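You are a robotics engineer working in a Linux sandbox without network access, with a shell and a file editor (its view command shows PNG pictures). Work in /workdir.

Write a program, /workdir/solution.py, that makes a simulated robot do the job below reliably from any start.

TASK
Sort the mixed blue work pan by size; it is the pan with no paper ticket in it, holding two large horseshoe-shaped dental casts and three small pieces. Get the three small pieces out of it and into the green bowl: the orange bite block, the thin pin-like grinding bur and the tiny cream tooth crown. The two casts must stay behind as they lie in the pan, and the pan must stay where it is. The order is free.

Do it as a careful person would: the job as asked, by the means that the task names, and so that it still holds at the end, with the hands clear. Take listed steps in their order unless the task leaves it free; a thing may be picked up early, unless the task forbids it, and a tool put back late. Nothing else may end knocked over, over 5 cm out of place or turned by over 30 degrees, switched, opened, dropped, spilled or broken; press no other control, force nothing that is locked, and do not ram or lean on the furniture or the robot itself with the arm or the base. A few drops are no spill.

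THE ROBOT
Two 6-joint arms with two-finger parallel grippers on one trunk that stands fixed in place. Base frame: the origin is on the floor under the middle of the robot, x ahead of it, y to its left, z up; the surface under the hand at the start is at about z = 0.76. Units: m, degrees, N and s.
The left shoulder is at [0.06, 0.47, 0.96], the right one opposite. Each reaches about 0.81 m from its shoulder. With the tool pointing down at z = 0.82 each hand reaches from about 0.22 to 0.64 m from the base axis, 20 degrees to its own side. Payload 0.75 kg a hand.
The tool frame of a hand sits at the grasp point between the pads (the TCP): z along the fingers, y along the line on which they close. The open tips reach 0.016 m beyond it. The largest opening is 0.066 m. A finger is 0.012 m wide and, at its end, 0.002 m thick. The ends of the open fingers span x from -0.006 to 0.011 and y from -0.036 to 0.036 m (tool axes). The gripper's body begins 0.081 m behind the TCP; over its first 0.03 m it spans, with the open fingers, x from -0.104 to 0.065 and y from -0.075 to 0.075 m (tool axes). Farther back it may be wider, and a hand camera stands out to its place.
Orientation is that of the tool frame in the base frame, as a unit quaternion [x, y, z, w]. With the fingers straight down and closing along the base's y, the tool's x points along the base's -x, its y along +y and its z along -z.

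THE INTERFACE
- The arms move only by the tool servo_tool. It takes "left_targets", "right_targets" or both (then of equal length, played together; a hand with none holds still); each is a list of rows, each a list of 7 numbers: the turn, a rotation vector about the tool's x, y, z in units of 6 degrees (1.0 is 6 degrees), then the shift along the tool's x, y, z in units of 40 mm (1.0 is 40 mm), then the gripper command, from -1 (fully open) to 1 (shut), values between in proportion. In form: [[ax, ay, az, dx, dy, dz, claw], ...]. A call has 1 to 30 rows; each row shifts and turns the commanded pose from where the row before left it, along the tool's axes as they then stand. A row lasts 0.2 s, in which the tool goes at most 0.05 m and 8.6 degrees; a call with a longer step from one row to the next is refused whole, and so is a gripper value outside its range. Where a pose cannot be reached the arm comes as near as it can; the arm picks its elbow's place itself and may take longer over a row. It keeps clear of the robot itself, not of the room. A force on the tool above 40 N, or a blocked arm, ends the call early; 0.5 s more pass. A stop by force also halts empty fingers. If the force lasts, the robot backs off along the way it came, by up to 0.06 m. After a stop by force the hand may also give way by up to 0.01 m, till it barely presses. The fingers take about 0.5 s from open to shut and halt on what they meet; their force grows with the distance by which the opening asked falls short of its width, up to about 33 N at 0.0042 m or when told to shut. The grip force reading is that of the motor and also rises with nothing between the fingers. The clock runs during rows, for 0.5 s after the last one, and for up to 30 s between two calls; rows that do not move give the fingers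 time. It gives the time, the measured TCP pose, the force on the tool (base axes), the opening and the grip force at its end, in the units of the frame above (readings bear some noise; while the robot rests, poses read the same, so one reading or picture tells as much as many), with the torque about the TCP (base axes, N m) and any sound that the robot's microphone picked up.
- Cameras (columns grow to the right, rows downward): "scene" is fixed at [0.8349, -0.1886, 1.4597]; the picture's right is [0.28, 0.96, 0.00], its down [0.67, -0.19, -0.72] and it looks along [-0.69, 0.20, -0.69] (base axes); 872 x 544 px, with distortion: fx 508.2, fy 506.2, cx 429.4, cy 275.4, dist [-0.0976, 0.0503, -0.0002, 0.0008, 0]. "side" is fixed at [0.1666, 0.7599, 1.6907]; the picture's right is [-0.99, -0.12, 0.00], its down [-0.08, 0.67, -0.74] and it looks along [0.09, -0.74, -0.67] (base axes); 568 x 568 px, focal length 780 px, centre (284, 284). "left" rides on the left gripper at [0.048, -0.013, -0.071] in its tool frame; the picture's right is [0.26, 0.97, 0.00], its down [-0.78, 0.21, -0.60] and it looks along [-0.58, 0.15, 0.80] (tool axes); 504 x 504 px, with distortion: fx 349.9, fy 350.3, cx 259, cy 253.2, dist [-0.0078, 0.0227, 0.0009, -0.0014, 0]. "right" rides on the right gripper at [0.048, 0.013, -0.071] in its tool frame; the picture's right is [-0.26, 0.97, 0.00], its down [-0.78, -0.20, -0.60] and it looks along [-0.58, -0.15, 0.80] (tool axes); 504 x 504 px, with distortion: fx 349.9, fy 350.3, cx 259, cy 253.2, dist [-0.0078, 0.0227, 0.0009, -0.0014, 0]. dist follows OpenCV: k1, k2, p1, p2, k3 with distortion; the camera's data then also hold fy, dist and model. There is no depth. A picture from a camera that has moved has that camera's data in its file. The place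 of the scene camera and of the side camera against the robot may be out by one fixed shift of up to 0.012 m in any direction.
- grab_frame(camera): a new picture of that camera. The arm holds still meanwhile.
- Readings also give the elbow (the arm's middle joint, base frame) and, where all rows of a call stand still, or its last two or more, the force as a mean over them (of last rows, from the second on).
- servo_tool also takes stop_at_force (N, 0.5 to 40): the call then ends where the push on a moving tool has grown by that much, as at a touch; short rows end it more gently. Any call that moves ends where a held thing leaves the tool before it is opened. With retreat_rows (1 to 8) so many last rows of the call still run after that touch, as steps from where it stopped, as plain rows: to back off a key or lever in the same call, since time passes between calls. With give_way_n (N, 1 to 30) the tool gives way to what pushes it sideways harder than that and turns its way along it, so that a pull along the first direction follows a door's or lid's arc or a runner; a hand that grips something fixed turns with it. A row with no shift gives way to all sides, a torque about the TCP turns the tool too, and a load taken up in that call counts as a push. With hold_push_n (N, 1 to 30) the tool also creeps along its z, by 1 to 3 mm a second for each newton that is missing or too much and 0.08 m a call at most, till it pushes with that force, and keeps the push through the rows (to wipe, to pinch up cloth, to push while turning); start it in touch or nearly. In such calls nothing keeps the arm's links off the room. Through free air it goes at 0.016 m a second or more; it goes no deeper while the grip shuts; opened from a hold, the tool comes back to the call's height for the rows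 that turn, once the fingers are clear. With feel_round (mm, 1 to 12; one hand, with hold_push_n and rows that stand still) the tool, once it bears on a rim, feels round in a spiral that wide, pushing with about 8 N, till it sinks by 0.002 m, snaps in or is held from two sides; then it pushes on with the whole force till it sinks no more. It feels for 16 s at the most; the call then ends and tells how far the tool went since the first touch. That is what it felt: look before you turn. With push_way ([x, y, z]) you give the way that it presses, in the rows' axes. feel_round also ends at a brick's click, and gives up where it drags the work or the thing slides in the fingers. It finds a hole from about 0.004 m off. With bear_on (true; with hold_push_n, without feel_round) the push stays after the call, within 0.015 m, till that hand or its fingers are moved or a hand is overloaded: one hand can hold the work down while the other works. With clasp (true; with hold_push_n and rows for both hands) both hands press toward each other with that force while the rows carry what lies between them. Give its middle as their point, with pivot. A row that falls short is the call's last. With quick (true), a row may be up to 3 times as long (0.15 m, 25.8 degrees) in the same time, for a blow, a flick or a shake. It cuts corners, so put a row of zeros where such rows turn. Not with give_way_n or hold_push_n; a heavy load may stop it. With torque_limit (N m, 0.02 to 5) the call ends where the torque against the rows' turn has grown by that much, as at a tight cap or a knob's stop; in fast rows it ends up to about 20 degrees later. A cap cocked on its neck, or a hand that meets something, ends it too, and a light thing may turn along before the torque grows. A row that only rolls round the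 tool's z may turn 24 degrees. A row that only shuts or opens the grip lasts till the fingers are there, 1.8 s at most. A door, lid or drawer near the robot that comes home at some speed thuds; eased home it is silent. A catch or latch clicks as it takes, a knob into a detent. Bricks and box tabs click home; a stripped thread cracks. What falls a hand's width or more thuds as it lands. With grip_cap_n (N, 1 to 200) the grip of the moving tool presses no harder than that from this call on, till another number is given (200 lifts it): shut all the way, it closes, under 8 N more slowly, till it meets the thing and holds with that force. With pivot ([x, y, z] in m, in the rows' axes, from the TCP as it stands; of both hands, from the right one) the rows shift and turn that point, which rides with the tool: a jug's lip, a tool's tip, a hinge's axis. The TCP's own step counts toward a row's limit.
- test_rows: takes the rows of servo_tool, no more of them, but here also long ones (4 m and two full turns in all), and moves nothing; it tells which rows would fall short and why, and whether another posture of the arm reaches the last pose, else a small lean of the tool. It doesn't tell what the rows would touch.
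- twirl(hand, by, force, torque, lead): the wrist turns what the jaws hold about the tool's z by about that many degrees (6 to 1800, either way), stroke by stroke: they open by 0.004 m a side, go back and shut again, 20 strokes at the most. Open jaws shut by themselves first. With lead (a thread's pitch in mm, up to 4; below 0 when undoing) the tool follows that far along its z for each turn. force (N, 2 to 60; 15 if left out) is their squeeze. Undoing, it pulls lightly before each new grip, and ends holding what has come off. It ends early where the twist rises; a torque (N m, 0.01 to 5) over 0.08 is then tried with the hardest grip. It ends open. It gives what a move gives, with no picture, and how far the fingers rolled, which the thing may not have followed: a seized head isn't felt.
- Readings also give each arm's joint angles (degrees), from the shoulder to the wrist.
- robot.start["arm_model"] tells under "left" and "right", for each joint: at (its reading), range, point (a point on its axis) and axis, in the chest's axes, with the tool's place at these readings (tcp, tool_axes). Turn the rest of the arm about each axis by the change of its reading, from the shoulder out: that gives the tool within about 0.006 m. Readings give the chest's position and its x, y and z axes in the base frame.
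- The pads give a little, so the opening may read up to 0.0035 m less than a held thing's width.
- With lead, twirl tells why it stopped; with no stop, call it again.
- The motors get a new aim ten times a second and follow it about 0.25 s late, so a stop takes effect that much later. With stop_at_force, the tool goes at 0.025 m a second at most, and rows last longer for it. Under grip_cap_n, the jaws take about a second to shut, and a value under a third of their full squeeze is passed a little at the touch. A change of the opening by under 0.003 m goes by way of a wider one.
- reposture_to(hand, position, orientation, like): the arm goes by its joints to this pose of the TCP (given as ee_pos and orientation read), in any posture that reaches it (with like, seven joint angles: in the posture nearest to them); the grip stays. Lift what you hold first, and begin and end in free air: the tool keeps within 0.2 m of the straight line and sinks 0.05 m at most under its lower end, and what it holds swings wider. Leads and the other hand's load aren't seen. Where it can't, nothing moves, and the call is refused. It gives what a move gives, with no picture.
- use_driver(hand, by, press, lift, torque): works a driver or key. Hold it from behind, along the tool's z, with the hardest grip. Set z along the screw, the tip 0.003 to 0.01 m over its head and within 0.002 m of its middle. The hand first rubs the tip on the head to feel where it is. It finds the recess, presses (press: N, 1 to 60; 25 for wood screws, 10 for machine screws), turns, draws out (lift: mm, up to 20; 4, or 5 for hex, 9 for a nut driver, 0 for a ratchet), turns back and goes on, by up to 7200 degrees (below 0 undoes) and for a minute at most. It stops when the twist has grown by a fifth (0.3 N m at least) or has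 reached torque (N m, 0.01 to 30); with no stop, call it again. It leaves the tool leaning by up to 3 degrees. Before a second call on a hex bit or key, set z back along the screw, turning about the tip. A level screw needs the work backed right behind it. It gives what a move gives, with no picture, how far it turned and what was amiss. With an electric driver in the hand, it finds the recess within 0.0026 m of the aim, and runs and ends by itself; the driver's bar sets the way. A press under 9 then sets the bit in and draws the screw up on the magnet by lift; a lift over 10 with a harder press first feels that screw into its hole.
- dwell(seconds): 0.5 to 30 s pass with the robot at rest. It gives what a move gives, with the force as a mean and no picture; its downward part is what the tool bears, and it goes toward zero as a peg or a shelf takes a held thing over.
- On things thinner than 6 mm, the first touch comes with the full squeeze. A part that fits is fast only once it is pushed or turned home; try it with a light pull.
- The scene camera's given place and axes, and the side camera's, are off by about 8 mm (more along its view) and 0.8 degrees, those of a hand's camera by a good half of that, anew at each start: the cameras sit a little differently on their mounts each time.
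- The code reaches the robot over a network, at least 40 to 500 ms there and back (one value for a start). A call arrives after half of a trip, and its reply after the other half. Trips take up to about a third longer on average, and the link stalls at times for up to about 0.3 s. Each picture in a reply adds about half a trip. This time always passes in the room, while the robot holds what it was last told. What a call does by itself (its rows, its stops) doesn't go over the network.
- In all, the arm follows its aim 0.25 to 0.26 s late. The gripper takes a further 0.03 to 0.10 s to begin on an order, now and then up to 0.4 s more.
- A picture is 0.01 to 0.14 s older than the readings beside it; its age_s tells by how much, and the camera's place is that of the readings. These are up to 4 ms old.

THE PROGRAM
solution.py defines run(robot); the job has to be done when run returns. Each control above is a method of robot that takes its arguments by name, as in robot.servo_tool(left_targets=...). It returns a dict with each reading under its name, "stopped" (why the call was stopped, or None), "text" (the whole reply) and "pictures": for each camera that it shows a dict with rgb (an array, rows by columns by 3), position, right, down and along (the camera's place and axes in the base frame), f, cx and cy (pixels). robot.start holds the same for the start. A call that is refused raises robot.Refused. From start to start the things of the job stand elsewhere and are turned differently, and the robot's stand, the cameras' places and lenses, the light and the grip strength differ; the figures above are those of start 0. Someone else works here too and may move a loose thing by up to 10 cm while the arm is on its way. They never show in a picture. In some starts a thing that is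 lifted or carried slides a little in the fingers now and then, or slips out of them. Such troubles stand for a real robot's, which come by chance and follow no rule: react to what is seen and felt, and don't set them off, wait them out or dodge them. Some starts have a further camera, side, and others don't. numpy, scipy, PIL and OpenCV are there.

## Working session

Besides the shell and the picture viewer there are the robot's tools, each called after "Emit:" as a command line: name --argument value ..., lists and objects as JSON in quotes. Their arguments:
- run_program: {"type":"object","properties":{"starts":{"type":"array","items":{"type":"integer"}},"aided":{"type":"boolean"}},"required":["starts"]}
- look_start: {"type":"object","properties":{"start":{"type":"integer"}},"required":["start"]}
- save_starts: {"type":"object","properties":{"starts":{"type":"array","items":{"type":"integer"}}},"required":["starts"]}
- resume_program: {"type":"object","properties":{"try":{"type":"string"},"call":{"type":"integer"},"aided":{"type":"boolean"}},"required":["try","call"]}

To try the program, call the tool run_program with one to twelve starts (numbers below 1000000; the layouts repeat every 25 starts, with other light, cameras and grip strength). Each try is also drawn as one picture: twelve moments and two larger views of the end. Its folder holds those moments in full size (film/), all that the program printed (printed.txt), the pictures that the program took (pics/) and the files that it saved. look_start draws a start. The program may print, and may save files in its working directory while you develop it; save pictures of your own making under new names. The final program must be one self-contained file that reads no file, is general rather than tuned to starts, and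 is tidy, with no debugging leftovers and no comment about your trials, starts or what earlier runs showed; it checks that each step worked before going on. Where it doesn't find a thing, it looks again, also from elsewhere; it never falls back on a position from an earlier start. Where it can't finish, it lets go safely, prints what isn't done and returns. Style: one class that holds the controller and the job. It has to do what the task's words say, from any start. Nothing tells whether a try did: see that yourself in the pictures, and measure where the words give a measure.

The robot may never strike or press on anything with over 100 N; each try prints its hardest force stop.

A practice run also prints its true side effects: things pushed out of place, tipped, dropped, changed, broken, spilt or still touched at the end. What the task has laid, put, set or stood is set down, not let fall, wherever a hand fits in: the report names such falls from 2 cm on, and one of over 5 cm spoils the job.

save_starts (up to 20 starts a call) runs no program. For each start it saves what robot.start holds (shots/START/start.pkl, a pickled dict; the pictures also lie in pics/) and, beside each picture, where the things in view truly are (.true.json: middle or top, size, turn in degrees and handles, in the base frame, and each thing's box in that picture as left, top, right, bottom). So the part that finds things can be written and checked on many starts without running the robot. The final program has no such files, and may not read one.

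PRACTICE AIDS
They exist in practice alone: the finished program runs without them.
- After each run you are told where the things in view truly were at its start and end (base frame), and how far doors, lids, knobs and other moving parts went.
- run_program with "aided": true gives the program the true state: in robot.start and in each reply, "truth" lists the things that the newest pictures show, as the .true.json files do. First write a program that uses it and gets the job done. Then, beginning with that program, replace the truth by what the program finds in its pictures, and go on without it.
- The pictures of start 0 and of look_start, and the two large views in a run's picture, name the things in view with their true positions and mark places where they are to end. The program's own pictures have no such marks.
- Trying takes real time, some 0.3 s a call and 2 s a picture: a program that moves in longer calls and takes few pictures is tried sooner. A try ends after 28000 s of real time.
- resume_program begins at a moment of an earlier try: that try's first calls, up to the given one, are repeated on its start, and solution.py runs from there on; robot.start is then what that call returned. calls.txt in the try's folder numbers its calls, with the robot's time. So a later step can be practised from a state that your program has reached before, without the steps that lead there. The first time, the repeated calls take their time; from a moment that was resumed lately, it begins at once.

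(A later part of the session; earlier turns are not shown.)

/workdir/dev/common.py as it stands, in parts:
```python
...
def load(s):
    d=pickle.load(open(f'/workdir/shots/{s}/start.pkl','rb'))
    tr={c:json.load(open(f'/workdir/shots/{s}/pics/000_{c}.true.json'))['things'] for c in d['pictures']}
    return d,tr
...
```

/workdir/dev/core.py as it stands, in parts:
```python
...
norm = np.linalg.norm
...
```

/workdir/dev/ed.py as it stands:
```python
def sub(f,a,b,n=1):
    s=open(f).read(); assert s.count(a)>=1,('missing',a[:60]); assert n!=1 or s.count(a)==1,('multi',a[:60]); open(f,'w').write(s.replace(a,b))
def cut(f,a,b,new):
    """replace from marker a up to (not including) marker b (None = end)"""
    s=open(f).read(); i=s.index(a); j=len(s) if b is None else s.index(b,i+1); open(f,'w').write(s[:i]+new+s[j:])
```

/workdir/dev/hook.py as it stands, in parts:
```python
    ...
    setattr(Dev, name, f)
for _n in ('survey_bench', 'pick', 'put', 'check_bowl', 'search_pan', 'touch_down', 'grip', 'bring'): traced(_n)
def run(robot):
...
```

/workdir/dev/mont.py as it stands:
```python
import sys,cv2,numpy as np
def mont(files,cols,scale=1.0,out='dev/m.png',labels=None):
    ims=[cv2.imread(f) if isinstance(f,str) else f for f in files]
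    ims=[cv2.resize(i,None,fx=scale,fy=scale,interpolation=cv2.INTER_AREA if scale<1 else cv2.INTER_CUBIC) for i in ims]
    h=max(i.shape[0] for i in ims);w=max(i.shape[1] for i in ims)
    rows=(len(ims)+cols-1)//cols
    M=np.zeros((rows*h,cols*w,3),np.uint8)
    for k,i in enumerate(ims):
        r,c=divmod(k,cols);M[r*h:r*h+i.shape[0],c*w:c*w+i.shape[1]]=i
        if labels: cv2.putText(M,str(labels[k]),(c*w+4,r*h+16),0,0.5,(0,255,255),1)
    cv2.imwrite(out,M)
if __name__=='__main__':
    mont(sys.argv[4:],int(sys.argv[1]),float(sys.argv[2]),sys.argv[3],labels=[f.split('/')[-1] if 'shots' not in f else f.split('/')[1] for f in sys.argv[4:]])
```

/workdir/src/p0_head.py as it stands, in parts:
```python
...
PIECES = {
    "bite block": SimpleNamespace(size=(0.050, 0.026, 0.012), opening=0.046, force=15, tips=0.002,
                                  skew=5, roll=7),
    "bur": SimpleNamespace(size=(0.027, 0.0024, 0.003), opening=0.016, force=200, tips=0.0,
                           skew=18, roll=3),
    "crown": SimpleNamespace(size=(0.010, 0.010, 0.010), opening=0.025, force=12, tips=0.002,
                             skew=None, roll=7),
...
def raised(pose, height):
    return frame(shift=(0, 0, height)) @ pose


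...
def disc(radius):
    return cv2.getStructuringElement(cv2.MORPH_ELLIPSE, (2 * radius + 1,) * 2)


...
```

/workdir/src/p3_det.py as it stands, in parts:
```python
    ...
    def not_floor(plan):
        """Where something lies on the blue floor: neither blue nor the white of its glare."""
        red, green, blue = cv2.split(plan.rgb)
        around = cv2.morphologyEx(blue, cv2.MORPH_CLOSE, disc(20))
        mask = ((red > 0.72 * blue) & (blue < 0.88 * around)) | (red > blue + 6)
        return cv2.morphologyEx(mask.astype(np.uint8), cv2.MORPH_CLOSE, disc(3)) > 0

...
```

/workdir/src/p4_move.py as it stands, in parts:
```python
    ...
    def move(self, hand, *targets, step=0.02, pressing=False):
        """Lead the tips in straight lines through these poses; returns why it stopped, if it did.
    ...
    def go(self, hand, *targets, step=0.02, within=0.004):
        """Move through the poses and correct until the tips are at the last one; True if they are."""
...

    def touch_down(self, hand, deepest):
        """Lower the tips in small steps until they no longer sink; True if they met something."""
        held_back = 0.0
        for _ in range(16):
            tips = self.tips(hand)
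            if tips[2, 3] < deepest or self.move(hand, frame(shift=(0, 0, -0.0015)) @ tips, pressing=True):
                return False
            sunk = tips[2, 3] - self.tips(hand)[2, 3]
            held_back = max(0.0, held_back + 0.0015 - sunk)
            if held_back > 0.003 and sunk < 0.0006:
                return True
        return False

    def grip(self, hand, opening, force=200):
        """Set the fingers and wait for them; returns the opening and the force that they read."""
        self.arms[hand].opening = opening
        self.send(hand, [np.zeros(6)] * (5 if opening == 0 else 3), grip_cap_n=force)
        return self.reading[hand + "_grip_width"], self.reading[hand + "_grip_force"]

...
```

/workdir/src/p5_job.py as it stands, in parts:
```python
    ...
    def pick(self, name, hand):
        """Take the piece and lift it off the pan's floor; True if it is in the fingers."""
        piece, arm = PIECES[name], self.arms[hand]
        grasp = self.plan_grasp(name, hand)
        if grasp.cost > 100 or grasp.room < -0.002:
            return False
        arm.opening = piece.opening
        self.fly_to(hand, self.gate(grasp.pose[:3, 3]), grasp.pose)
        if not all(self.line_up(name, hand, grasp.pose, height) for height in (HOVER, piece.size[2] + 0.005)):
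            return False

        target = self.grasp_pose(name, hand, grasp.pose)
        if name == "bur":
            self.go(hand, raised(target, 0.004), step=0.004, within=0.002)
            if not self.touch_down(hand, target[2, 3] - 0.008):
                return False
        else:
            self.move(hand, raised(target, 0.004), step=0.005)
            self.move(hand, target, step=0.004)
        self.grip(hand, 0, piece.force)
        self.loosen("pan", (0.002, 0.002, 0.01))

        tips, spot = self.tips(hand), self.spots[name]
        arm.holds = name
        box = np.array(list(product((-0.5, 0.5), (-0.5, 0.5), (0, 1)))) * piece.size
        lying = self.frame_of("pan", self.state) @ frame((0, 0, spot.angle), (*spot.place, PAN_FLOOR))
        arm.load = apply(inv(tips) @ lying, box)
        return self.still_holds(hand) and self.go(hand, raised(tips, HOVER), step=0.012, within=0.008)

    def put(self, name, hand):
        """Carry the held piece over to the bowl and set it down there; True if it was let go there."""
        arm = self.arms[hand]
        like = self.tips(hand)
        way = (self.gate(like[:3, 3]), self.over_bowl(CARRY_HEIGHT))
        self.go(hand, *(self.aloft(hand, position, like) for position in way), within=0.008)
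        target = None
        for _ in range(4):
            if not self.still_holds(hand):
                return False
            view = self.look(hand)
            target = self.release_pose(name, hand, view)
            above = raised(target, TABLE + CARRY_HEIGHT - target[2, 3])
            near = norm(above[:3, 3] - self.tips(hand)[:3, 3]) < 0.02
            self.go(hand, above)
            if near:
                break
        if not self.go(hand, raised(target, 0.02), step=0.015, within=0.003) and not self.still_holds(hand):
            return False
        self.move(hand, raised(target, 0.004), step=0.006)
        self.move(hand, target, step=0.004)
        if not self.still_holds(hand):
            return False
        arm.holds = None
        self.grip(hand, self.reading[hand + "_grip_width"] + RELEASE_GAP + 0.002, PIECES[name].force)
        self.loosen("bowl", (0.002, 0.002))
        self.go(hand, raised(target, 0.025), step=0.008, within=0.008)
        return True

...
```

View /workdir/dev/m1.png

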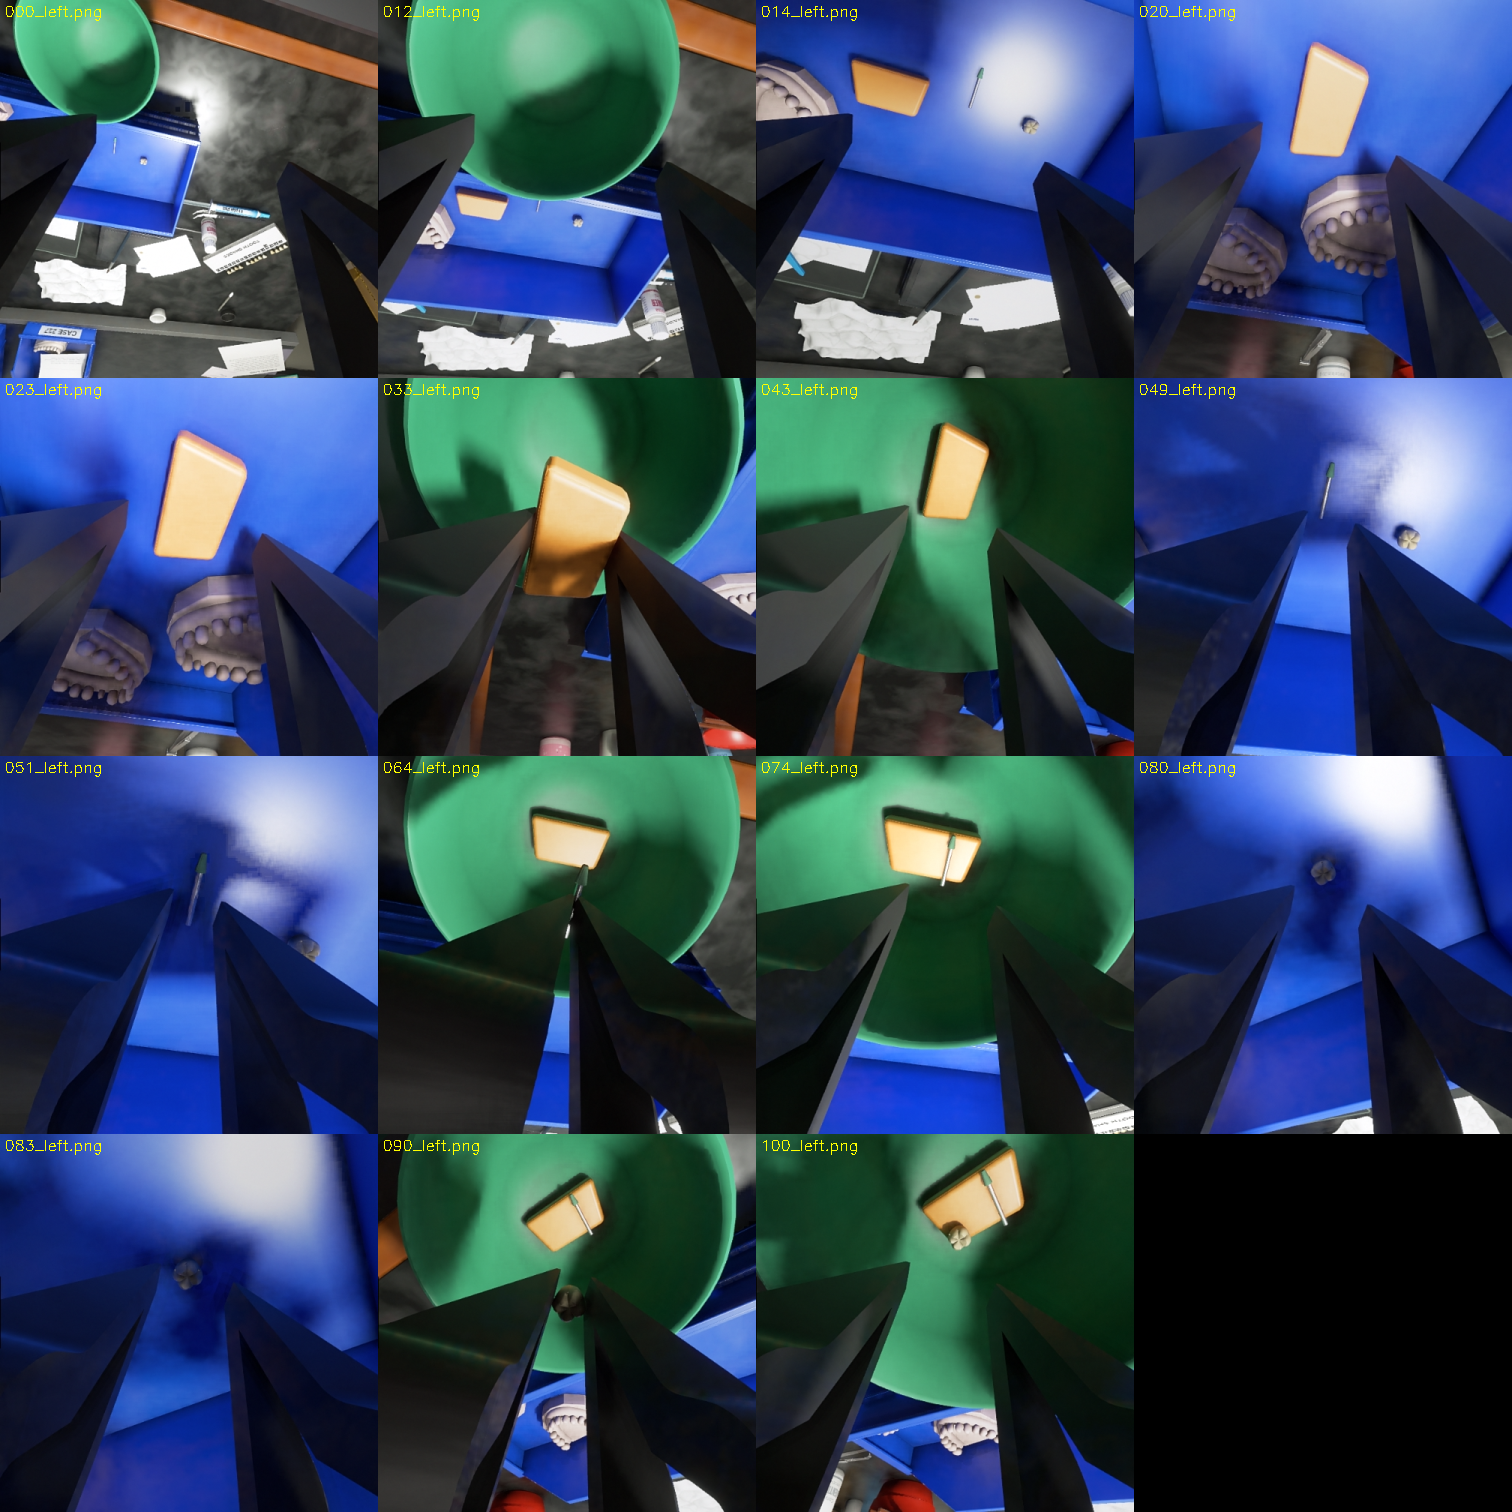

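```bash
cd /workdir; cat > /tmp/e1.py <<'EOF'
import sys; sys.path.insert(0,'dev')
from ed import *
cut('src/p4_move.py','    def touch_down(','    def grip(','''    def lower(self, hand, height):
        """Lower the tips to this height in small steps; True if they met something on the way."""
        held_back = 0.0
        for _ in range(16):
            tips = self.tips(hand)
            step = min(0.0015, tips[2, 3] - height)
            if step < 0.0006:
                break
            if self.move(hand, raised(tips, -step), pressing=True):
                return True
            sunk = tips[2, 3] - self.tips(hand)[2, 3]
            held_back = max(0.0, held_back + step - sunk)
            if held_back > 0.0025 and sunk < 0.4 * step:
                return True
        return False

''')
cut('src/p5_job.py','        if name == "bur":\n            self.go(hand, raised(target, 0.004)','        self.grip(hand, 0, piece.force)','''        if name == "bur":
            self.go(hand, raised(target, 0.004), step=0.004, within=0.002)
            if not self.lower(hand, target[2, 3] - 0.008):
                return False
        else:
            self.move(hand, raised(target, 0.003), step=0.005)
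            self.lower(hand, target[2, 3])
''')
sub('src/p5_job.py','''        self.move(hand, raised(target, 0.004), step=0.006)
        self.move(hand, target, step=0.004)
''','''        self.move(hand, raised(target, 0.003), step=0.006)
        self.lower(hand, target[2, 3])
''')
sub('src/p0_head.py','force=15, tips=0.002','force=15, tips=0.0035')
sub('src/p0_head.py','opening=0.016, force=200','opening=0.014, force=200')
sub('src/p0_head.py','force=12, tips=0.002','force=12, tips=0.0025')
sub('src/p3_det.py','''        mask = ((red > 0.72 * blue) & (blue < 0.88 * around)) | (red > blue + 6)
''','''        grey = (red + 5) / (blue + 5)
        floor = cv2.morphologyEx(grey, cv2.MORPH_OPEN, disc(20))
        mask = ((red > 0.72 * blue) & (blue < 0.88 * around)) | (red > blue + 6) | (grey > floor + 0.3)
''')
sub('dev/hook.py',"'touch_down'","'lower'")
EOF
python /tmp/e1.py; dev/mk.sh dev/hook.py; python -c "import solution"
```

```text
(no output)
```

Emit:
run_program --starts '[0,2,4,5]' --aided true

```text
start 0: the program ran to its end; ended at 206 s after 103 calls; force stops 0; side effects: none; picture: runs/006_start0/film.png
truly, at the start (base frame, m): bite block middle [0.456, -0.06, 0.769], turned -90.0 degrees; green mixing bowl middle [0.303, -0.014, 0.803], turned 90.0 degrees; grinding bur middle [0.442, -0.005, 0.764], turned -90.0 degrees; porcelain crown middle [0.455, 0.04, 0.768], turned -90.0 degrees; dental cast middle [0.425, -0.179, 0.777], turned 61.0 degrees; dental cast middle [0.489, -0.125, 0.777], turned -79.0 degrees; lamp head middle [0.473, 0.14, 1.257], turned to -0.0 degrees (shut 0.0, open 35.0); lamp button middle [0.457, 0.1, 1.302], slid to -0.0 (shut 0.0, open 0.003); blue work pan middle [0.455, -0.06, 0.797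], turned 0.0 degrees; lid middle [0.559, 0.172, 0.82], turned -115.0 degrees; syringe plunger middle [0.518, 0.135, 0.767], slid to -0.0 (shut 0.0, open 0.045); glaze syringe middle [0.516, 0.213, 0.767], turned 92.0 degrees; thinner bottle middle [0.559, 0.172, 0.792], turned -115.0 degrees; ceramic-tipped tweezers leaf middle [0.535, 0.212, 0.767], turned to 4.5 degrees (shut 0.0, open 4.0); syringe cap middle [0.514, 0.264, 0.767], turned 92.0 degrees; ceramic-tipped tweezers middle [0.539, 0.208, 0.761], turned -90.0 degrees
truly, at the end (base frame, m): bite block middle [0.3, -0.013, 0.77], turned -92.0 degrees; green mixing bowl middle [0.303, -0.014, 0.803], turned 90.0 degrees; grinding bur middle [0.302, -0.007, 0.777], turned -87.0 degrees; porcelain crown middle [0.298, -0.033, 0.781], turned -114.0 degrees; dental cast middle [0.425, -0.179, 0.777], turned 61.0 degrees; dental cast middle [0.489, -0.125, 0.777], turned -79.0 degrees; locking tweezers leaf middle [0.518, -0.355, 0.768], turned to 4.5 degrees (shut 0.0, open 4.0); locking tweezers middle [0.514, -0.352, 0.761], turned 89.0 degrees; powder jar lid middle [0.538, -0.444, 0.84], turned to 128.0 degrees (shut 0.0, open 170.0); syringe cap middle [0.514, 0.264, 0.767], turned 92.0 degrees; tweezers slide lock middle [0.517, -0.414, 0.765], slid to 0.0 (shut 0.0, open 0.08); stone die middle [0.533, 0.4, 0.773], turned -70.0 degrees; powder spoon middle [0.558, -0.424, 0.819], turned -81.0 degrees; glaze syringe middle [0.516, 0.213, 0.767], turned 92.0 degrees; pink flask lid middle [0.438, -0.643, 0.975], turned -90.0 degrees; porcelain powder jar middle [0.556, -0.41, 0.79], turned -160.0 degrees
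truly, parts that move: lamp head turns from 0 (shut) to 35 (open) degrees: -0 at the start, -0 to -0 on the way, -0 at the end; lamp button slides from 0 (shut) to 3 (open) mm: -0 at the start, -0 to -0 on the way, -0 at the end; syringe plunger slides from 0 (shut) to 45 (open) mm: -0 at the start, -0 to -0 on the way, -0 at the end; ceramic-tipped tweezers leaf turns from 0 (shut) to 4 (open) degrees: 4.5 at the start, 4.5 to 4.5 on the way, 4.5 at the end; locking tweezers leaf turns from 0 (shut) to 4 (open) degrees: 4.5 at the start, 4.5 to 4.5 on the way, 4.5 at the end; powder jar lid turns from 0 (shut) to 170 (open) degrees: 128 at the start, 128 to 128 on the way, 128 at the end; tweezers slide lock slides from 0 (shut) to 80 (open) mm: 0 at the start, 0 to 0 on the way, 0 at the end
All three pieces are in the bowl.
t 205.8 calls 103 ['TRUTH USED bite block', 'LOWER right 0.7682391987669579 -> False', 'LOWER right 0.7766761473608585 -> False', 'TRUTH USED bur', 'TRUTH USED bur', 'LOWER right 0.7814291548411921 -> False', 'LOWER right 0.7679232065389358 -> False', 'LOWER right 0.7851476926509438 -> False']

start 2: the program ran to its end; ended at 162 s after 91 calls; force stops 0; side effects: none; picture: runs/006_start2/film.png
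truly, at the start (base frame, m): bite block middle [0.386, -0.33, 0.769], turned -135.0 degrees; green mixing bowl middle [0.313, -0.199, 0.803], turned -135.0 degrees; grinding bur middle [0.415, -0.281, 0.764], turned -135.0 degrees; porcelain crown middle [0.456, -0.258, 0.768], turned -135.0 degrees; dental cast middle [0.28, -0.391, 0.777], turned 16.0 degrees; dental cast middle [0.363, -0.399, 0.777], turned -124.0 degrees; lamp head middle [0.539, -0.2, 1.257], turned to -0.0 degrees (shut 0.0, open 35.0); blue work pan middle [0.385, -0.329, 0.797], turned -45.0 degrees; blue spatula middle [0.426, -0.504, 0.771], turned -19.0 degrees; paper tissue middle [0.427, -0.486, 0.768]; stirring stick middle [0.356, -0.62, 0.82], turned -46.0 degrees; paper tissue middle [0.433, -0.514, 0.769]; stirring stick middle [0.347, -0.629, 0.819], turned -43.0 degrees; glass slab middle [0.441, -0.509, 0.763], turned -142.0 degrees; stain brush middle [0.573, -0.392, 0.783], turned -59.0 degrees; locking tweezers leaf middle [0.222, -0.581, 0.768], turned to 4.5 degrees (shut 0.0, open 4.0)
truly, at the end (base frame, m): bite block middle [0.313, -0.205, 0.77], turned -134.0 degrees; green mixing bowl middle [0.313, -0.199, 0.803], turned -135.0 degrees; grinding bur middle [0.318, -0.202, 0.777], turned -106.0 degrees; porcelain crown middle [0.307, -0.213, 0.781], turned -136.0 degrees; dental cast middle [0.278, -0.393, 0.777], turned 16.0 degrees; dental cast middle [0.361, -0.402, 0.777], turned -124.0 degrees; blue work pan middle [0.383, -0.331, 0.797], turned -45.0 degrees; locking tweezers leaf middle [0.222, -0.581, 0.768], turned to 4.5 degrees (shut 0.0, open 4.0); locking tweezers middle [0.221, -0.577, 0.761], turned 44.0 degrees; blue spatula middle [0.426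, -0.504, 0.771], turned -19.0 degrees; paper tissue middle [0.427, -0.486, 0.768]; paper tissue middle [0.433, -0.514, 0.769]; glass slab middle [0.441, -0.509, 0.763], turned -142.0 degrees; stirring stick middle [0.356, -0.62, 0.82], turned -46.0 degrees; stirring stick middle [0.347, -0.629, 0.819], turned -43.0 degrees; powder jar lid middle [0.173, -0.659, 0.84], turned to 128.0 degrees (shut 0.0, open 170.0)
truly, parts that move: lamp head turns from 0 (shut) to 35 (open) degrees: -0 at the start, -0 to -0 on the way, -0 at the end; locking tweezers leaf turns from 0 (shut) to 4 (open) degrees: 4.5 at the start, 4.5 to 4.5 on the way, 4.5 at the end; powder jar lid turns from 0 (shut) to 170 (open) degrees: 128 at the start, 128 to 128 on the way, 128 at the end; syringe plunger slides from 0 (shut) to 45 (open) mm: -0 at the start, -0 to -0 on the way, -0 at the end; ceramic-tipped tweezers leaf turns from 0 (shut) to 4 (open) degrees: 4.5 at the start, 4.5 to 4.5 on the way, 4.5 at the end
All three pieces are in the bowl.
t 161.6 calls 91 ['LOWER right 0.7665000000000001 -> False', 'LOWER right 0.7794652562879218 -> False', 'LOWER right 0.782239584231313 -> False', 'LOWER right 0.7655000000000001 -> False', 'LOWER right 0.7826702252669241 -> False']

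start 4: the program ran to its end; ended at 182 s after 97 calls; force stops 0; side effects: none; picture: runs/006_start4/film.png
truly, at the start (base frame, m): bite block middle [0.406, -0.01, 0.769], turned -90.0 degrees; green mixing bowl middle [0.262, 0.03, 0.803], turned -90.0 degrees; grinding bur middle [0.392, 0.045, 0.764], turned -90.0 degrees; porcelain crown middle [0.405, 0.09, 0.768], turned -90.0 degrees; dental cast middle [0.375, -0.129, 0.777], turned 61.0 degrees; dental cast middle [0.439, -0.075, 0.777], turned -79.0 degrees; lamp head middle [0.423, 0.19, 1.257], turned to -0.0 degrees (shut 0.0, open 35.0); lamp button middle [0.407, 0.15, 1.302], slid to -0.0 (shut 0.0, open 0.003); blue work pan middle [0.405, -0.01, 0.797], turned 0.0 degrees; blue spatula middle [0.558, -0.105, 0.771], turned 26.0 degrees; paper tissue middle [0.545, -0.092, 0.768]; paper tissue middle [0.57, -0.108, 0.769]; stirring stick middle [0.59, -0.237, 0.82], turned -1.0 degrees; glass slab middle [0.572, -0.098, 0.763], turned -97.0 degrees; locking tweezers leaf middle [0.468, -0.305, 0.768], turned to 4.5 degrees (shut 0.0, open 4.0); stirring stick middle [0.59, -0.249, 0.819], turned 2.0 degrees
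truly, at the end (base frame, m): bite block middle [0.262, 0.034, 0.77], turned -90.0 degrees; green mixing bowl middle [0.262, 0.03, 0.803], turned -90.0 degrees; grinding bur middle [0.263, 0.04, 0.777], turned -96.0 degrees; porcelain crown middle [0.261, 0.018, 0.781], turned -67.0 degrees; dental cast middle [0.375, -0.129, 0.777], turned 61.0 degrees; dental cast middle [0.439, -0.075, 0.777], turned -79.0 degrees; powder jar lid middle [0.488, -0.394, 0.84], turned to 128.0 degrees (shut 0.0, open 170.0); pink flask lid middle [0.388, -0.593, 0.975], turned -90.0 degrees; syringe cap middle [0.464, 0.314, 0.767], turned 91.0 degrees; tweezers slide lock middle [0.467, -0.365, 0.765], slid to 0.0 (shut 0.0, open 0.08); locking tweezers leaf middle [0.468, -0.305, 0.768], turned to 4.5 degrees (shut 0.0, open 4.0); locking tweezers middle [0.464, -0.302, 0.761], turned 89.0 degrees; pink flask middle [0.388, -0.593, 0.866], turned -90.0 degrees; glaze syringe middle [0.466, 0.263, 0.767], turned 91.0 degrees; powder spoon middle [0.508, -0.374, 0.819], turned -81.0 degrees; orange lid middle [0.497, -0.513, 0.889], turned -90.0 degrees
truly, parts that move: lamp head turns from 0 (shut) to 35 (open) degrees: -0 at the start, -0 to -0 on the way, -0 at the end; lamp button slides from 0 (shut) to 3 (open) mm: -0 at the start, -0 to -0 on the way, -0 at the end; locking tweezers leaf turns from 0 (shut) to 4 (open) degrees: 4.5 at the start, 4.5 to 4.5 on the way, 4.5 at the end; syringe plunger slides from 0 (shut) to 45 (open) mm: -0 at the start, -0 to -0 on the way, -0 at the end; ceramic-tipped tweezers leaf turns from 0 (shut) to 4 (open) degrees: 4.5 at the start, 4.5 to 4.5 on the way, 4.5 at the end; powder jar lid turns from 0 (shut) to 170 (open) degrees: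 128 at the start, 128 to 128 on the way, 128 at the end; tweezers slide lock slides from 0 (shut) to 80 (open) mm: 0 at the start, 0 to 0 on the way, 0 at the end
All three pieces are in the bowl.
t 182.3 calls 97 ['LOWER left 0.7673682408883347 -> False', 'LOWER left 0.7777955471871809 -> False', 'LOWER left 0.7832537340395851 -> False', 'LOWER left 0.7655000000000001 -> False', 'LOWER left 0.7824348208601384 -> False']

start 5: the program ran to its end; ended at 235 s after 162 calls; force stops 0; side effects: none; picture: runs/006_start5/film.png
truly, at the start (base frame, m): bite block middle [0.456, -0.01, 0.769], turned -90.0 degrees; green mixing bowl middle [0.312, 0.03, 0.803], turned -90.0 degrees; grinding bur middle [0.442, 0.045, 0.764], turned -90.0 degrees; porcelain crown middle [0.455, 0.09, 0.768], turned -90.0 degrees; dental cast middle [0.425, -0.129, 0.777], turned 61.0 degrees; dental cast middle [0.489, -0.075, 0.777], turned -79.0 degrees; blue work pan middle [0.455, -0.01, 0.797], turned 0.0 degrees; lamp head middle [0.473, 0.19, 1.257], turned to -0.0 degrees (shut 0.0, open 35.0); lamp button middle [0.457, 0.15, 1.302], slid to -0.0 (shut 0.0, open 0.003); paper tissue middle [0.595, -0.092, 0.768]; blue spatula middle [0.608, -0.105, 0.771], turned 26.0 degrees; paper tissue middle [0.62, -0.107, 0.769]; glass slab middle [0.622, -0.098, 0.763], turned -97.0 degrees; locking tweezers leaf middle [0.518, -0.305, 0.768], turned to 4.5 degrees (shut 0.0, open 4.0); stirring stick middle [0.64, -0.237, 0.82], turned -1.0 degrees; syringe plunger middle [0.518, 0.185, 0.767], slid to -0.0 (shut 0.0, open 0.045)
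truly, at the end (base frame, m): bite block middle [0.313, 0.036, 0.772], turned -85.0 degrees; green mixing bowl middle [0.312, 0.03, 0.803], turned -90.0 degrees; grinding bur middle [0.446, 0.152, 0.764], turned 105.0 degrees; porcelain crown middle [0.317, 0.025, 0.782], turned -31.0 degrees; dental cast middle [0.425, -0.123, 0.777], turned 61.0 degrees; dental cast middle [0.49, -0.069, 0.777], turned -79.0 degrees; pink flask lid middle [0.438, -0.593, 0.975], turned -90.0 degrees; powder jar lid middle [0.538, -0.394, 0.84], turned to 128.0 degrees (shut 0.0, open 170.0); pink flask middle [0.438, -0.593, 0.866], turned -90.0 degrees; tweezers slide lock middle [0.517, -0.364, 0.765], slid to 0.0 (shut 0.0, open 0.08); locking tweezers leaf middle [0.518, -0.305, 0.768], turned to 4.5 degrees (shut 0.0, open 4.0); locking tweezers middle [0.514, -0.302, 0.761], turned 89.0 degrees; syringe cap middle [0.515, 0.318, 0.767], turned 91.0 degrees; glaze syringe middle [0.516, 0.268, 0.767], turned 91.0 degrees; powder spoon middle [0.558, -0.374, 0.819], turned -81.0 degrees; porcelain powder jar middle [0.556, -0.36, 0.79], turned -160.0 degrees
truly, parts that move: lamp head turns from 0 (shut) to 35 (open) degrees: -0 at the start, -0 to -0 on the way, -0 at the end; lamp button slides from 0 (shut) to 3 (open) mm: -0 at the start, -0 to -0 on the way, -0 at the end; locking tweezers leaf turns from 0 (shut) to 4 (open) degrees: 4.5 at the start, 4.5 to 4.5 on the way, 4.5 at the end; syringe plunger slides from 0 (shut) to 45 (open) mm: -0 at the start, -0 to -0 on the way, 0 at the end; ceramic-tipped tweezers leaf turns from 0 (shut) to 4 (open) degrees: 4.5 at the start, 4.5 to 4.5 on the way, 4.5 at the end; powder jar lid turns from 0 (shut) to 170 (open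) degrees: 128 at the start, 128 to 128 on the way, 128 at the end; tweezers slide lock slides from 0 (shut) to 80 (open) mm: 0 at the start, 0 to 0 on the way, 0 at the end
Not in the bowl: bur
t 234.6 calls 162 ['TRUTH USED bite block', 'LOWER left 0.7682101007166283 -> False', 'LOWER left 0.7818290287095753 -> False', 'TRUTH USED bur', 'TRUTH USED bur', 'PICK bur left -> False', 'LOWER left 0.7655000000000001 -> False', 'LOWER left 0.7828763981686915 -> False']
```

```bash
cd /workdir; grep -v " mv " runs/006_start0/trace.txt | cut -c1-130; echo; grep -v " mv " runs/006_start5/trace.txt | cut -c1-130 | head -90
```

```text
  6  11.3 SURVEY_BENCH ['pan', 'bowl'] -> True
  7  16.9 GRIP right -> (0.0, 25.3)
  9  20.8   look {'pan': (48, 62), 'bowl': (40, 41)}
  9  20.8 BRING right -> None
 11  24.7   look {'pan': (26, 27), 'bowl': (0, 0)}
 11  24.7   sight bite block True [ 0.7  1.9] err [-0.3  1.9]
 11  24.7   sight bur True [-11.5  56.5] err [ 1.5  1.5]
 11  24.7   sight crown True [ -0.5 102.6] err [-0.5  2.6]
 11  24.7 SEARCH_PAN right bite block -> True
 11  24.7   plan bite block left [-87.0 -30.0   3.0] cost 14.2 room 2 st 0.939
 11  24.7   plan bite block right [89.0 -5.0 -3.0] cost 0.5 room 15 st 0.905
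 11  24.7   plan bite block right [89.0 -5.0 -3.0] cost 0.5 room 15 st 0.905
 18  40.2   look {'pan': (32, 32), 'bowl': (0, 0)}
 18  40.2   sight bite block True [-4.0 -1.8] err [-5.0 -1.8]
 20  43.5   look {'pan': (0, 0), 'bowl': (0, 0)}
 20  43.5   sight bite block False False err False
 20  43.5 TRUTH USED bite block
 26  52.6   look {'pan': (0, 0), 'bowl': (0, 0)}
 26  52.6   sight bite block True [-4.2 -0.1] err [-5.2 -0.1]
 27  55.6 LOWER right 0.7682391987669579 -> False
 28  58.6 GRIP right -> (0.0257, 15.3)
 30  62.6 PICK bite block right -> True
 32  66.6   look {'pan': (0, 0), 'bowl': (21, 27)}
 37  77.1 LOWER right 0.7766761473608585 -> False
 38  78.8 GRIP right 0.037200000000000004 -> (0.0374, 0.1)
 39  81.0 PUT bite block right -> True
 41  83.2   look {'pan': (0, 0), 'bowl': (10, 11)}
 41  83.2 CHECK_BOWL bite block right -> True
 41  83.2   plan bur left [ 175.0    5.0    6.0] cost 11.2 room 7 st 0.952
 41  83.2   plan bur right [-161.0    5.0   -3.0] cost 9.2 room 8 st 0.951
 41  83.2   plan bur right [-161.0    5.0   -3.0] cost 9.2 room 8 st 0.951
 46  96.2   look {'pan': (2, 7), 'bowl': (0, 0)}
 46  96.2   sight bur True [-10.6  57.0] err [ 2.4  2.0]
 50 102.4   look {'pan': (0, 0), 'bowl': (0, 0)}
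 50 102.4   sight bur False False err False
 50 102.4 TRUTH USED bur
 54 108.3   look {'pan': (0, 0), 'bowl': (0, 0)}
 54 108.3   sight bur False False err False
 54 108.3 TRUTH USED bur
 61 119.5 LOWER right 0.7559050099328973 -> True
 62 121.6 GRIP right -> (0.0011, 32.8)
 63 123.9 PICK bur right -> True
 65 127.7   look {'pan': (0, 0), 'bowl': (21, 22)}
 70 138.5 LOWER right 0.7814291548411921 -> False
 71 140.3 GRIP right 0.0131 -> (0.0131, 0.1)
 72 142.5 PUT bur right -> True
 74 144.3   look {'pan': (0, 0), 'bowl': (12, 12)}
 74 144.3 CHECK_BOWL bur right -> True
 74 144.3   plan crown left [90.0 10.0 -0.0] cost 2.3 room 15 st 0.910
 74 144.3   plan crown right [ 60.0 -20.0   3.0] cost 5.5 room 10 st 0.955
 74 144.3   plan crown right [ 60.0 -20.0   3.0] cost 5.5 room 10 st 0.955
 78 155.3   look {'pan': (13, 13), 'bowl': (0, 0)}
 78 155.3   sight crown True [   0.9  101.1] err [ 0.9  1.1]
 83 163.3   look {'pan': (14, 14), 'bowl': (0, 0)}
 83 163.3   sight crown True [   0.9  100.9] err [ 0.9  0.9]
 86 169.6 LOWER right 0.7679232065389358 -> False
 87 172.8 GRIP right -> (0.0087, 16.9)
 88 175.0 PICK crown right -> True
 90 179.2   look {'pan': (6, 8), 'bowl': (23, 24)}
 96 191.6 LOWER right 0.7851476926509438 -> False
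 97 193.3 GRIP right 0.020700000000000003 -> (0.0209, 0.0)
 98 195.5 PUT crown right -> True
100 197.3   look {'pan': (11, 13), 'bowl': (20, 20)}
100 197.3 CHECK_BOWL crown right -> True

  6   9.8 SURVEY_BENCH ['pan', 'bowl'] -> True
  7  13.9 GRIP left -> (0.0001, 25.8)
  9  17.1   look {'pan': (40, 51), 'bowl': (41, 42)}
  9  17.1 BRING left -> None
 11  19.9   look {'pan': (25, 25), 'bowl': (0, 0)}
 11  19.9   sight bite block True [ 0.3 -0.1] err [-0.7 -0.1]
 11  19.9   sight bur True [-11.9  54.4] err [ 1.1 -0.6]
 11  19.9   sight crown True [ -0.3 101.4] err [-0.3  1.4]
 11  19.9 SEARCH_PAN left bite block -> True
 11  19.9   plan bite block left [-90.0 -20.0   0.0] cost 5.2 room 9 st 0.948
 11  19.9   plan bite block right [ 90.0 -15.0  -3.0] cost 4.0 room 9 st 0.937
 11  19.9   plan bite block left [-90.0 -20.0   0.0] cost 5.2 room 9 st 0.948
 14  27.2   look {'pan': (43, 43), 'bowl': (0, 0)}
 14  27.2   sight bite block True [-0.2 -5.2] err [-1.2 -5.2]
 17  30.5   look {'pan': (38, 38), 'bowl': (0, 0)}
 17  30.5   sight bite block True [ 0.0 -1.4] err [-1.0 -1.4]
 23  37.3   look {'pan': (40, 40), 'bowl': (0, 0)}
 23  37.3   sight bite block True [-0.2 -6.0] err [-1.2 -6.0]
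 23  37.3 TRUTH USED bite block
 29  44.2   look {'pan': (44, 44), 'bowl': (0, 0)}
 29  44.2   sight bite block True [ 0.6 -0.3] err [-0.4 -0.3]
 35  51.2   look {'pan': (42, 42), 'bowl': (0, 0)}
 35  51.2   sight bite block True [ 0.6 -0.1] err [-0.4 -0.1]
 37  53.3   look {'pan': (43, 43), 'bowl': (0, 0)}
 37  53.3   sight bite block True [ 0.7  0.3] err [-0.3  0.3]
 39  56.9 LOWER left 0.7682101007166283 -> False
 40  59.4 GRIP left -> (0.0253, 16.5)
 42  62.4 PICK bite block left -> True
 44  65.9   look {'pan': (23, 23), 'bowl': (25, 32)}
 49  74.1 LOWER left 0.7818290287095753 -> False
 50  75.5 GRIP left 0.0373 -> (0.0368, 0.0)
 51  77.3 PUT bite block left -> True
 53  78.9   look {'pan': (27, 28), 'bowl': (13, 13)}
 53  78.9 CHECK_BOWL bite block left -> True
 53  78.9   plan bur left [-172.0    5.0    0.0] cost 3.4 room 11 st 0.930
 53  78.9   plan bur right [-160.0   25.0    0.0] cost 23.5 room -3 st 0.942
 53  78.9   plan bur left [-172.0    5.0    0.0] cost 3.4 room 11 st 0.930
 57  87.5   look {'pan': (5, 6), 'bowl': (0, 0)}
 57  87.5   sight bur False False err False
 57  87.5 TRUTH USED bur
 60  91.1   look {'pan': (0, 0), 'bowl': (0, 0)}
 60  91.1   sight bur False False err False
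 60  91.1 TRUTH USED bur
 67 100.0 LOWER left 0.7554357787137382 -> True
 68 101.7 GRIP left -> (0.0, 24.5)
 68 101.7 PICK bur left -> False
 69 103.1 GRIP left 0.014 -> (0.0141, 0.1)
 69 103.1   plan crown left [-45.0   0.0   0.0] cost 0.3 room 13 st 0.917
 69 103.1   plan crown left [-45.0   0.0   0.0] cost 0.3 room 13 st 0.917
 84 126.5   look {'pan': (1, 1), 'bowl': (0, 0)}
 84 126.5   sight crown True [   0.4  103.0] err [ 0.4  0.0]
 90 133.2   look {'pan': (1, 1), 'bowl': (0, 0)}
 90 133.2   sight crown True [ -0.2 102.6] err [-0.2 -0.4]
 96 140.1   look {'pan': (0, 0), 'bowl': (0, 0)}
 96 140.1   sight crown True [ -0.1 102.8] err [-0.1 -0.2]
102 146.8   look {'pan': (0, 0), 'bowl': (0, 0)}
102 146.8   sight crown True [   0.1  102.8] err [ 0.1 -0.2]
108 153.6   look {'pan': (0, 0), 'bowl': (0, 0)}
108 153.6   sight crown True [   0.7  102.2] err [ 0.7 -0.8]
114 160.1   look {'pan': (0, 0), 'bowl': (0, 0)}
114 160.1   sight crown True [   0.1  102.5] err [ 0.1 -0.5]
117 164.2 LOWER left 0.7655000000000001 -> False
118 166.8 GRIP left -> (0.0116, 11.2)
120 169.8 PICK crown left -> True
123 174.6   look {'pan': (30, 30), 'bowl': (31, 32)}
129 183.4 LOWER left 0.7828763981686915 -> False
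130 184.6 GRIP left 0.0235 -> (0.0235, 0.0)
131 186.4 PUT crown left -> True
133 188.0   look {'pan': (22, 22), 'bowl': (11, 12)}
133 188.0 CHECK_BOWL crown left -> True
136 192.7   look {'pan': (25, 25), 'bowl': (0, 0)}
136 192.7   sight bur True [ -2.4 114.0] err [-2.4  0.0]
136 192.7 SEARCH_PAN left bur -> True
136 192.7   plan bur left [ 2.0  0.0  3.0] cost 1.8 room 10 st 0.911
136 192.7   plan bur left [ 2.0  0.0  3.0] cost 1.8 room 10 st 0.911
140 200.1   look {'pan': (9, 9), 'bowl': (0, 0)}
140 200.1   sight bur True [ -2.8 113.4] err [-2.8 -0.6]
142 202.5   look {'pan': (0, 0), 'bowl': (0, 0)}
142 202.5   sight bur False False err False
142 202.5 TRUTH USED bur
148 210.1 LOWER left 0.7554710236061865 -> True
149 211.9 GRIP left -> (0.0, 26.1)
149 211.9 PICK bur left -> False
150 213.2 GRIP left 0.014 -> (0.0139, 0.0)
153 217.7   look {'pan': (25, 25), 'bowl': (0, 0)}
153 217.7   sight bur False False err False
153 217.7 TRUTH USED bur
153 217.7 SEARCH_PAN left bur -> True
153 217.7   plan bur left [ 3.0  0.0  3.0] cost 16.0 room -2 st 0.859
153 217.7   plan bur left [ 3.0  0.0  3.0] cost 16.0 room -2 st 0.859
```

```bash
cd /workdir; cat > dev/hist.py <<'EOF'
import pickle,sys,numpy as np
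def hist(run,names=('bite block','grinding bur','porcelain crown','blue work pan','green mixing bowl'),th=.002):
    d=pickle.load(open(f'/workdir/runs/{run}/log.pkl','rb')); last={}
    for i,e in enumerate([dict(o=d['start'],stack=[],call='start',holds={})]+d['log']):
        for t in e['o'].get('truth') or []:
            if t['name'] in names:
                c=np.array(t['centre']); p=last.get(t['name'])
                if p is None or np.linalg.norm(c-p)>th:
                    print(i,'/'.join(e['stack'][2:]),t['name'],np.round(c*1e3).astype(int),t.get('yaw'),[h for h in e['holds'].values() if h]); last[t['name']]=c
if __name__=='__main__': hist(sys.argv[1],*([sys.argv[2].split(',')] if len(sys.argv)>2 else []))
EOF
python dev/hist.py 006_start5 "grinding bur,blue work pan"; sed -n '/^ 53/,/^ 69/p' runs/006_start5/trace.txt | cut -c1-150; python dev/mont.py 5 0.6 dev/m1.png $(ls runs/006_start5/pics/*left.png | sed -n '2,5p;10,14p;20,30p')
```

```text
0  grinding bur [442  45 764] -90.0 []
0  blue work pan [455 -10 797] 0.0 []
69 sort/transfer/grip/send grinding bur [458 107 764] -93.0 []
118 sort/transfer/pick/grip/send grinding bur [455 104 764] -93.0 []
149 sort/transfer/pick/grip/send grinding bur [446 145 764] 105.0 []
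151 sort/transfer/search_pan/fly_to/rise/go/move/move/send grinding bur [446 152 764] 105.0 []
151 sort/transfer/search_pan/fly_to/rise/go/move/move/send blue work pan [455  -1 797] 0.0 []
 53  78.9   look {'pan': (27, 28), 'bowl': (13, 13)}
 53  78.9 CHECK_BOWL bite block left -> True
 53  78.9   plan bur left [-172.0    5.0    0.0] cost 3.4 room 11 st 0.930
 53  78.9   plan bur right [-160.0   25.0    0.0] cost 23.5 room -3 st 0.942
 53  78.9   plan bur left [-172.0    5.0    0.0] cost 3.4 room 11 st 0.930
 54  82.2   mv l pick/fly_to/rise/go z104.1 err [-0.2  0.7 -0.9] rot0.2 F [ -2   2 -10] w 0.0142
 55  85.5   mv l pick/fly_to/go z106.4 err [-1.8 -2.5  1.4] rot0.5 F [-10  12   1] w 0.0142
 56  87.5   mv l pick/line_up/go z43.0 err [ 0.0 -1.3 -0.4] rot0.7 F [-16  17   2] w 0.0142
 57  87.5   look {'pan': (5, 6), 'bowl': (0, 0)}
 57  87.5   sight bur False False err False
 57  87.5 TRUTH USED bur
 58  89.9   mv l pick/line_up/go z17.9 err [ 1.6 -2.2  6.5] rot0.8 F [ 6 -5  6] w 0.0142
 59  91.1   mv l pick/line_up/go z11.5 err [-1.2 -0.3  0.1] rot0.2 F [ 5 -4  5] w 0.0142
 60  91.1   look {'pan': (0, 0), 'bowl': (0, 0)}
 60  91.1   sight bur False False err False
 60  91.1 TRUTH USED bur
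 61  93.0   mv l pick/go z6.1 err [-2.0  0.5 -1.4] rot0.5 F [ 0  0  5] w 0.0142
 62  94.2   mv l pick/go z5.5 err [-1.2  0.7 -2.0] rot0.4 F [ 9 -9 -8] w 0.0142
 63  95.4   mv l pick/go z10.9 err [ 1.1 -3.3  3.4] rot1.0 F [ 7 -7 -8] w 0.0142
 64  96.8   mv l pick/go z10.3 err [ 1.3 -2.3  2.8] rot0.8 F [-18  21   2] w 0.0142
 65  98.0   mv l pick/go z10.6 err [ 1.0 -2.8  3.1] rot0.7 F [-6  8  4] w 0.0142
 66  99.0   mv l pick/lower z10.7 err [-0.4 -0.7  1.6] rot0.1 F [-8  9  4] w 0.0142
 67 100.0   mv l pick/lower z10.4 err [ 0.3 -0.2  1.2] rot0.1 F [-6  7  5] w 0.0142
 67 100.0 LOWER left 0.7554357787137382 -> True
 68 101.7 GRIP left -> (0.0, 24.5)
 68 101.7 PICK bur left -> False
 69 103.1 GRIP left 0.014 -> (0.0141, 0.1)
```

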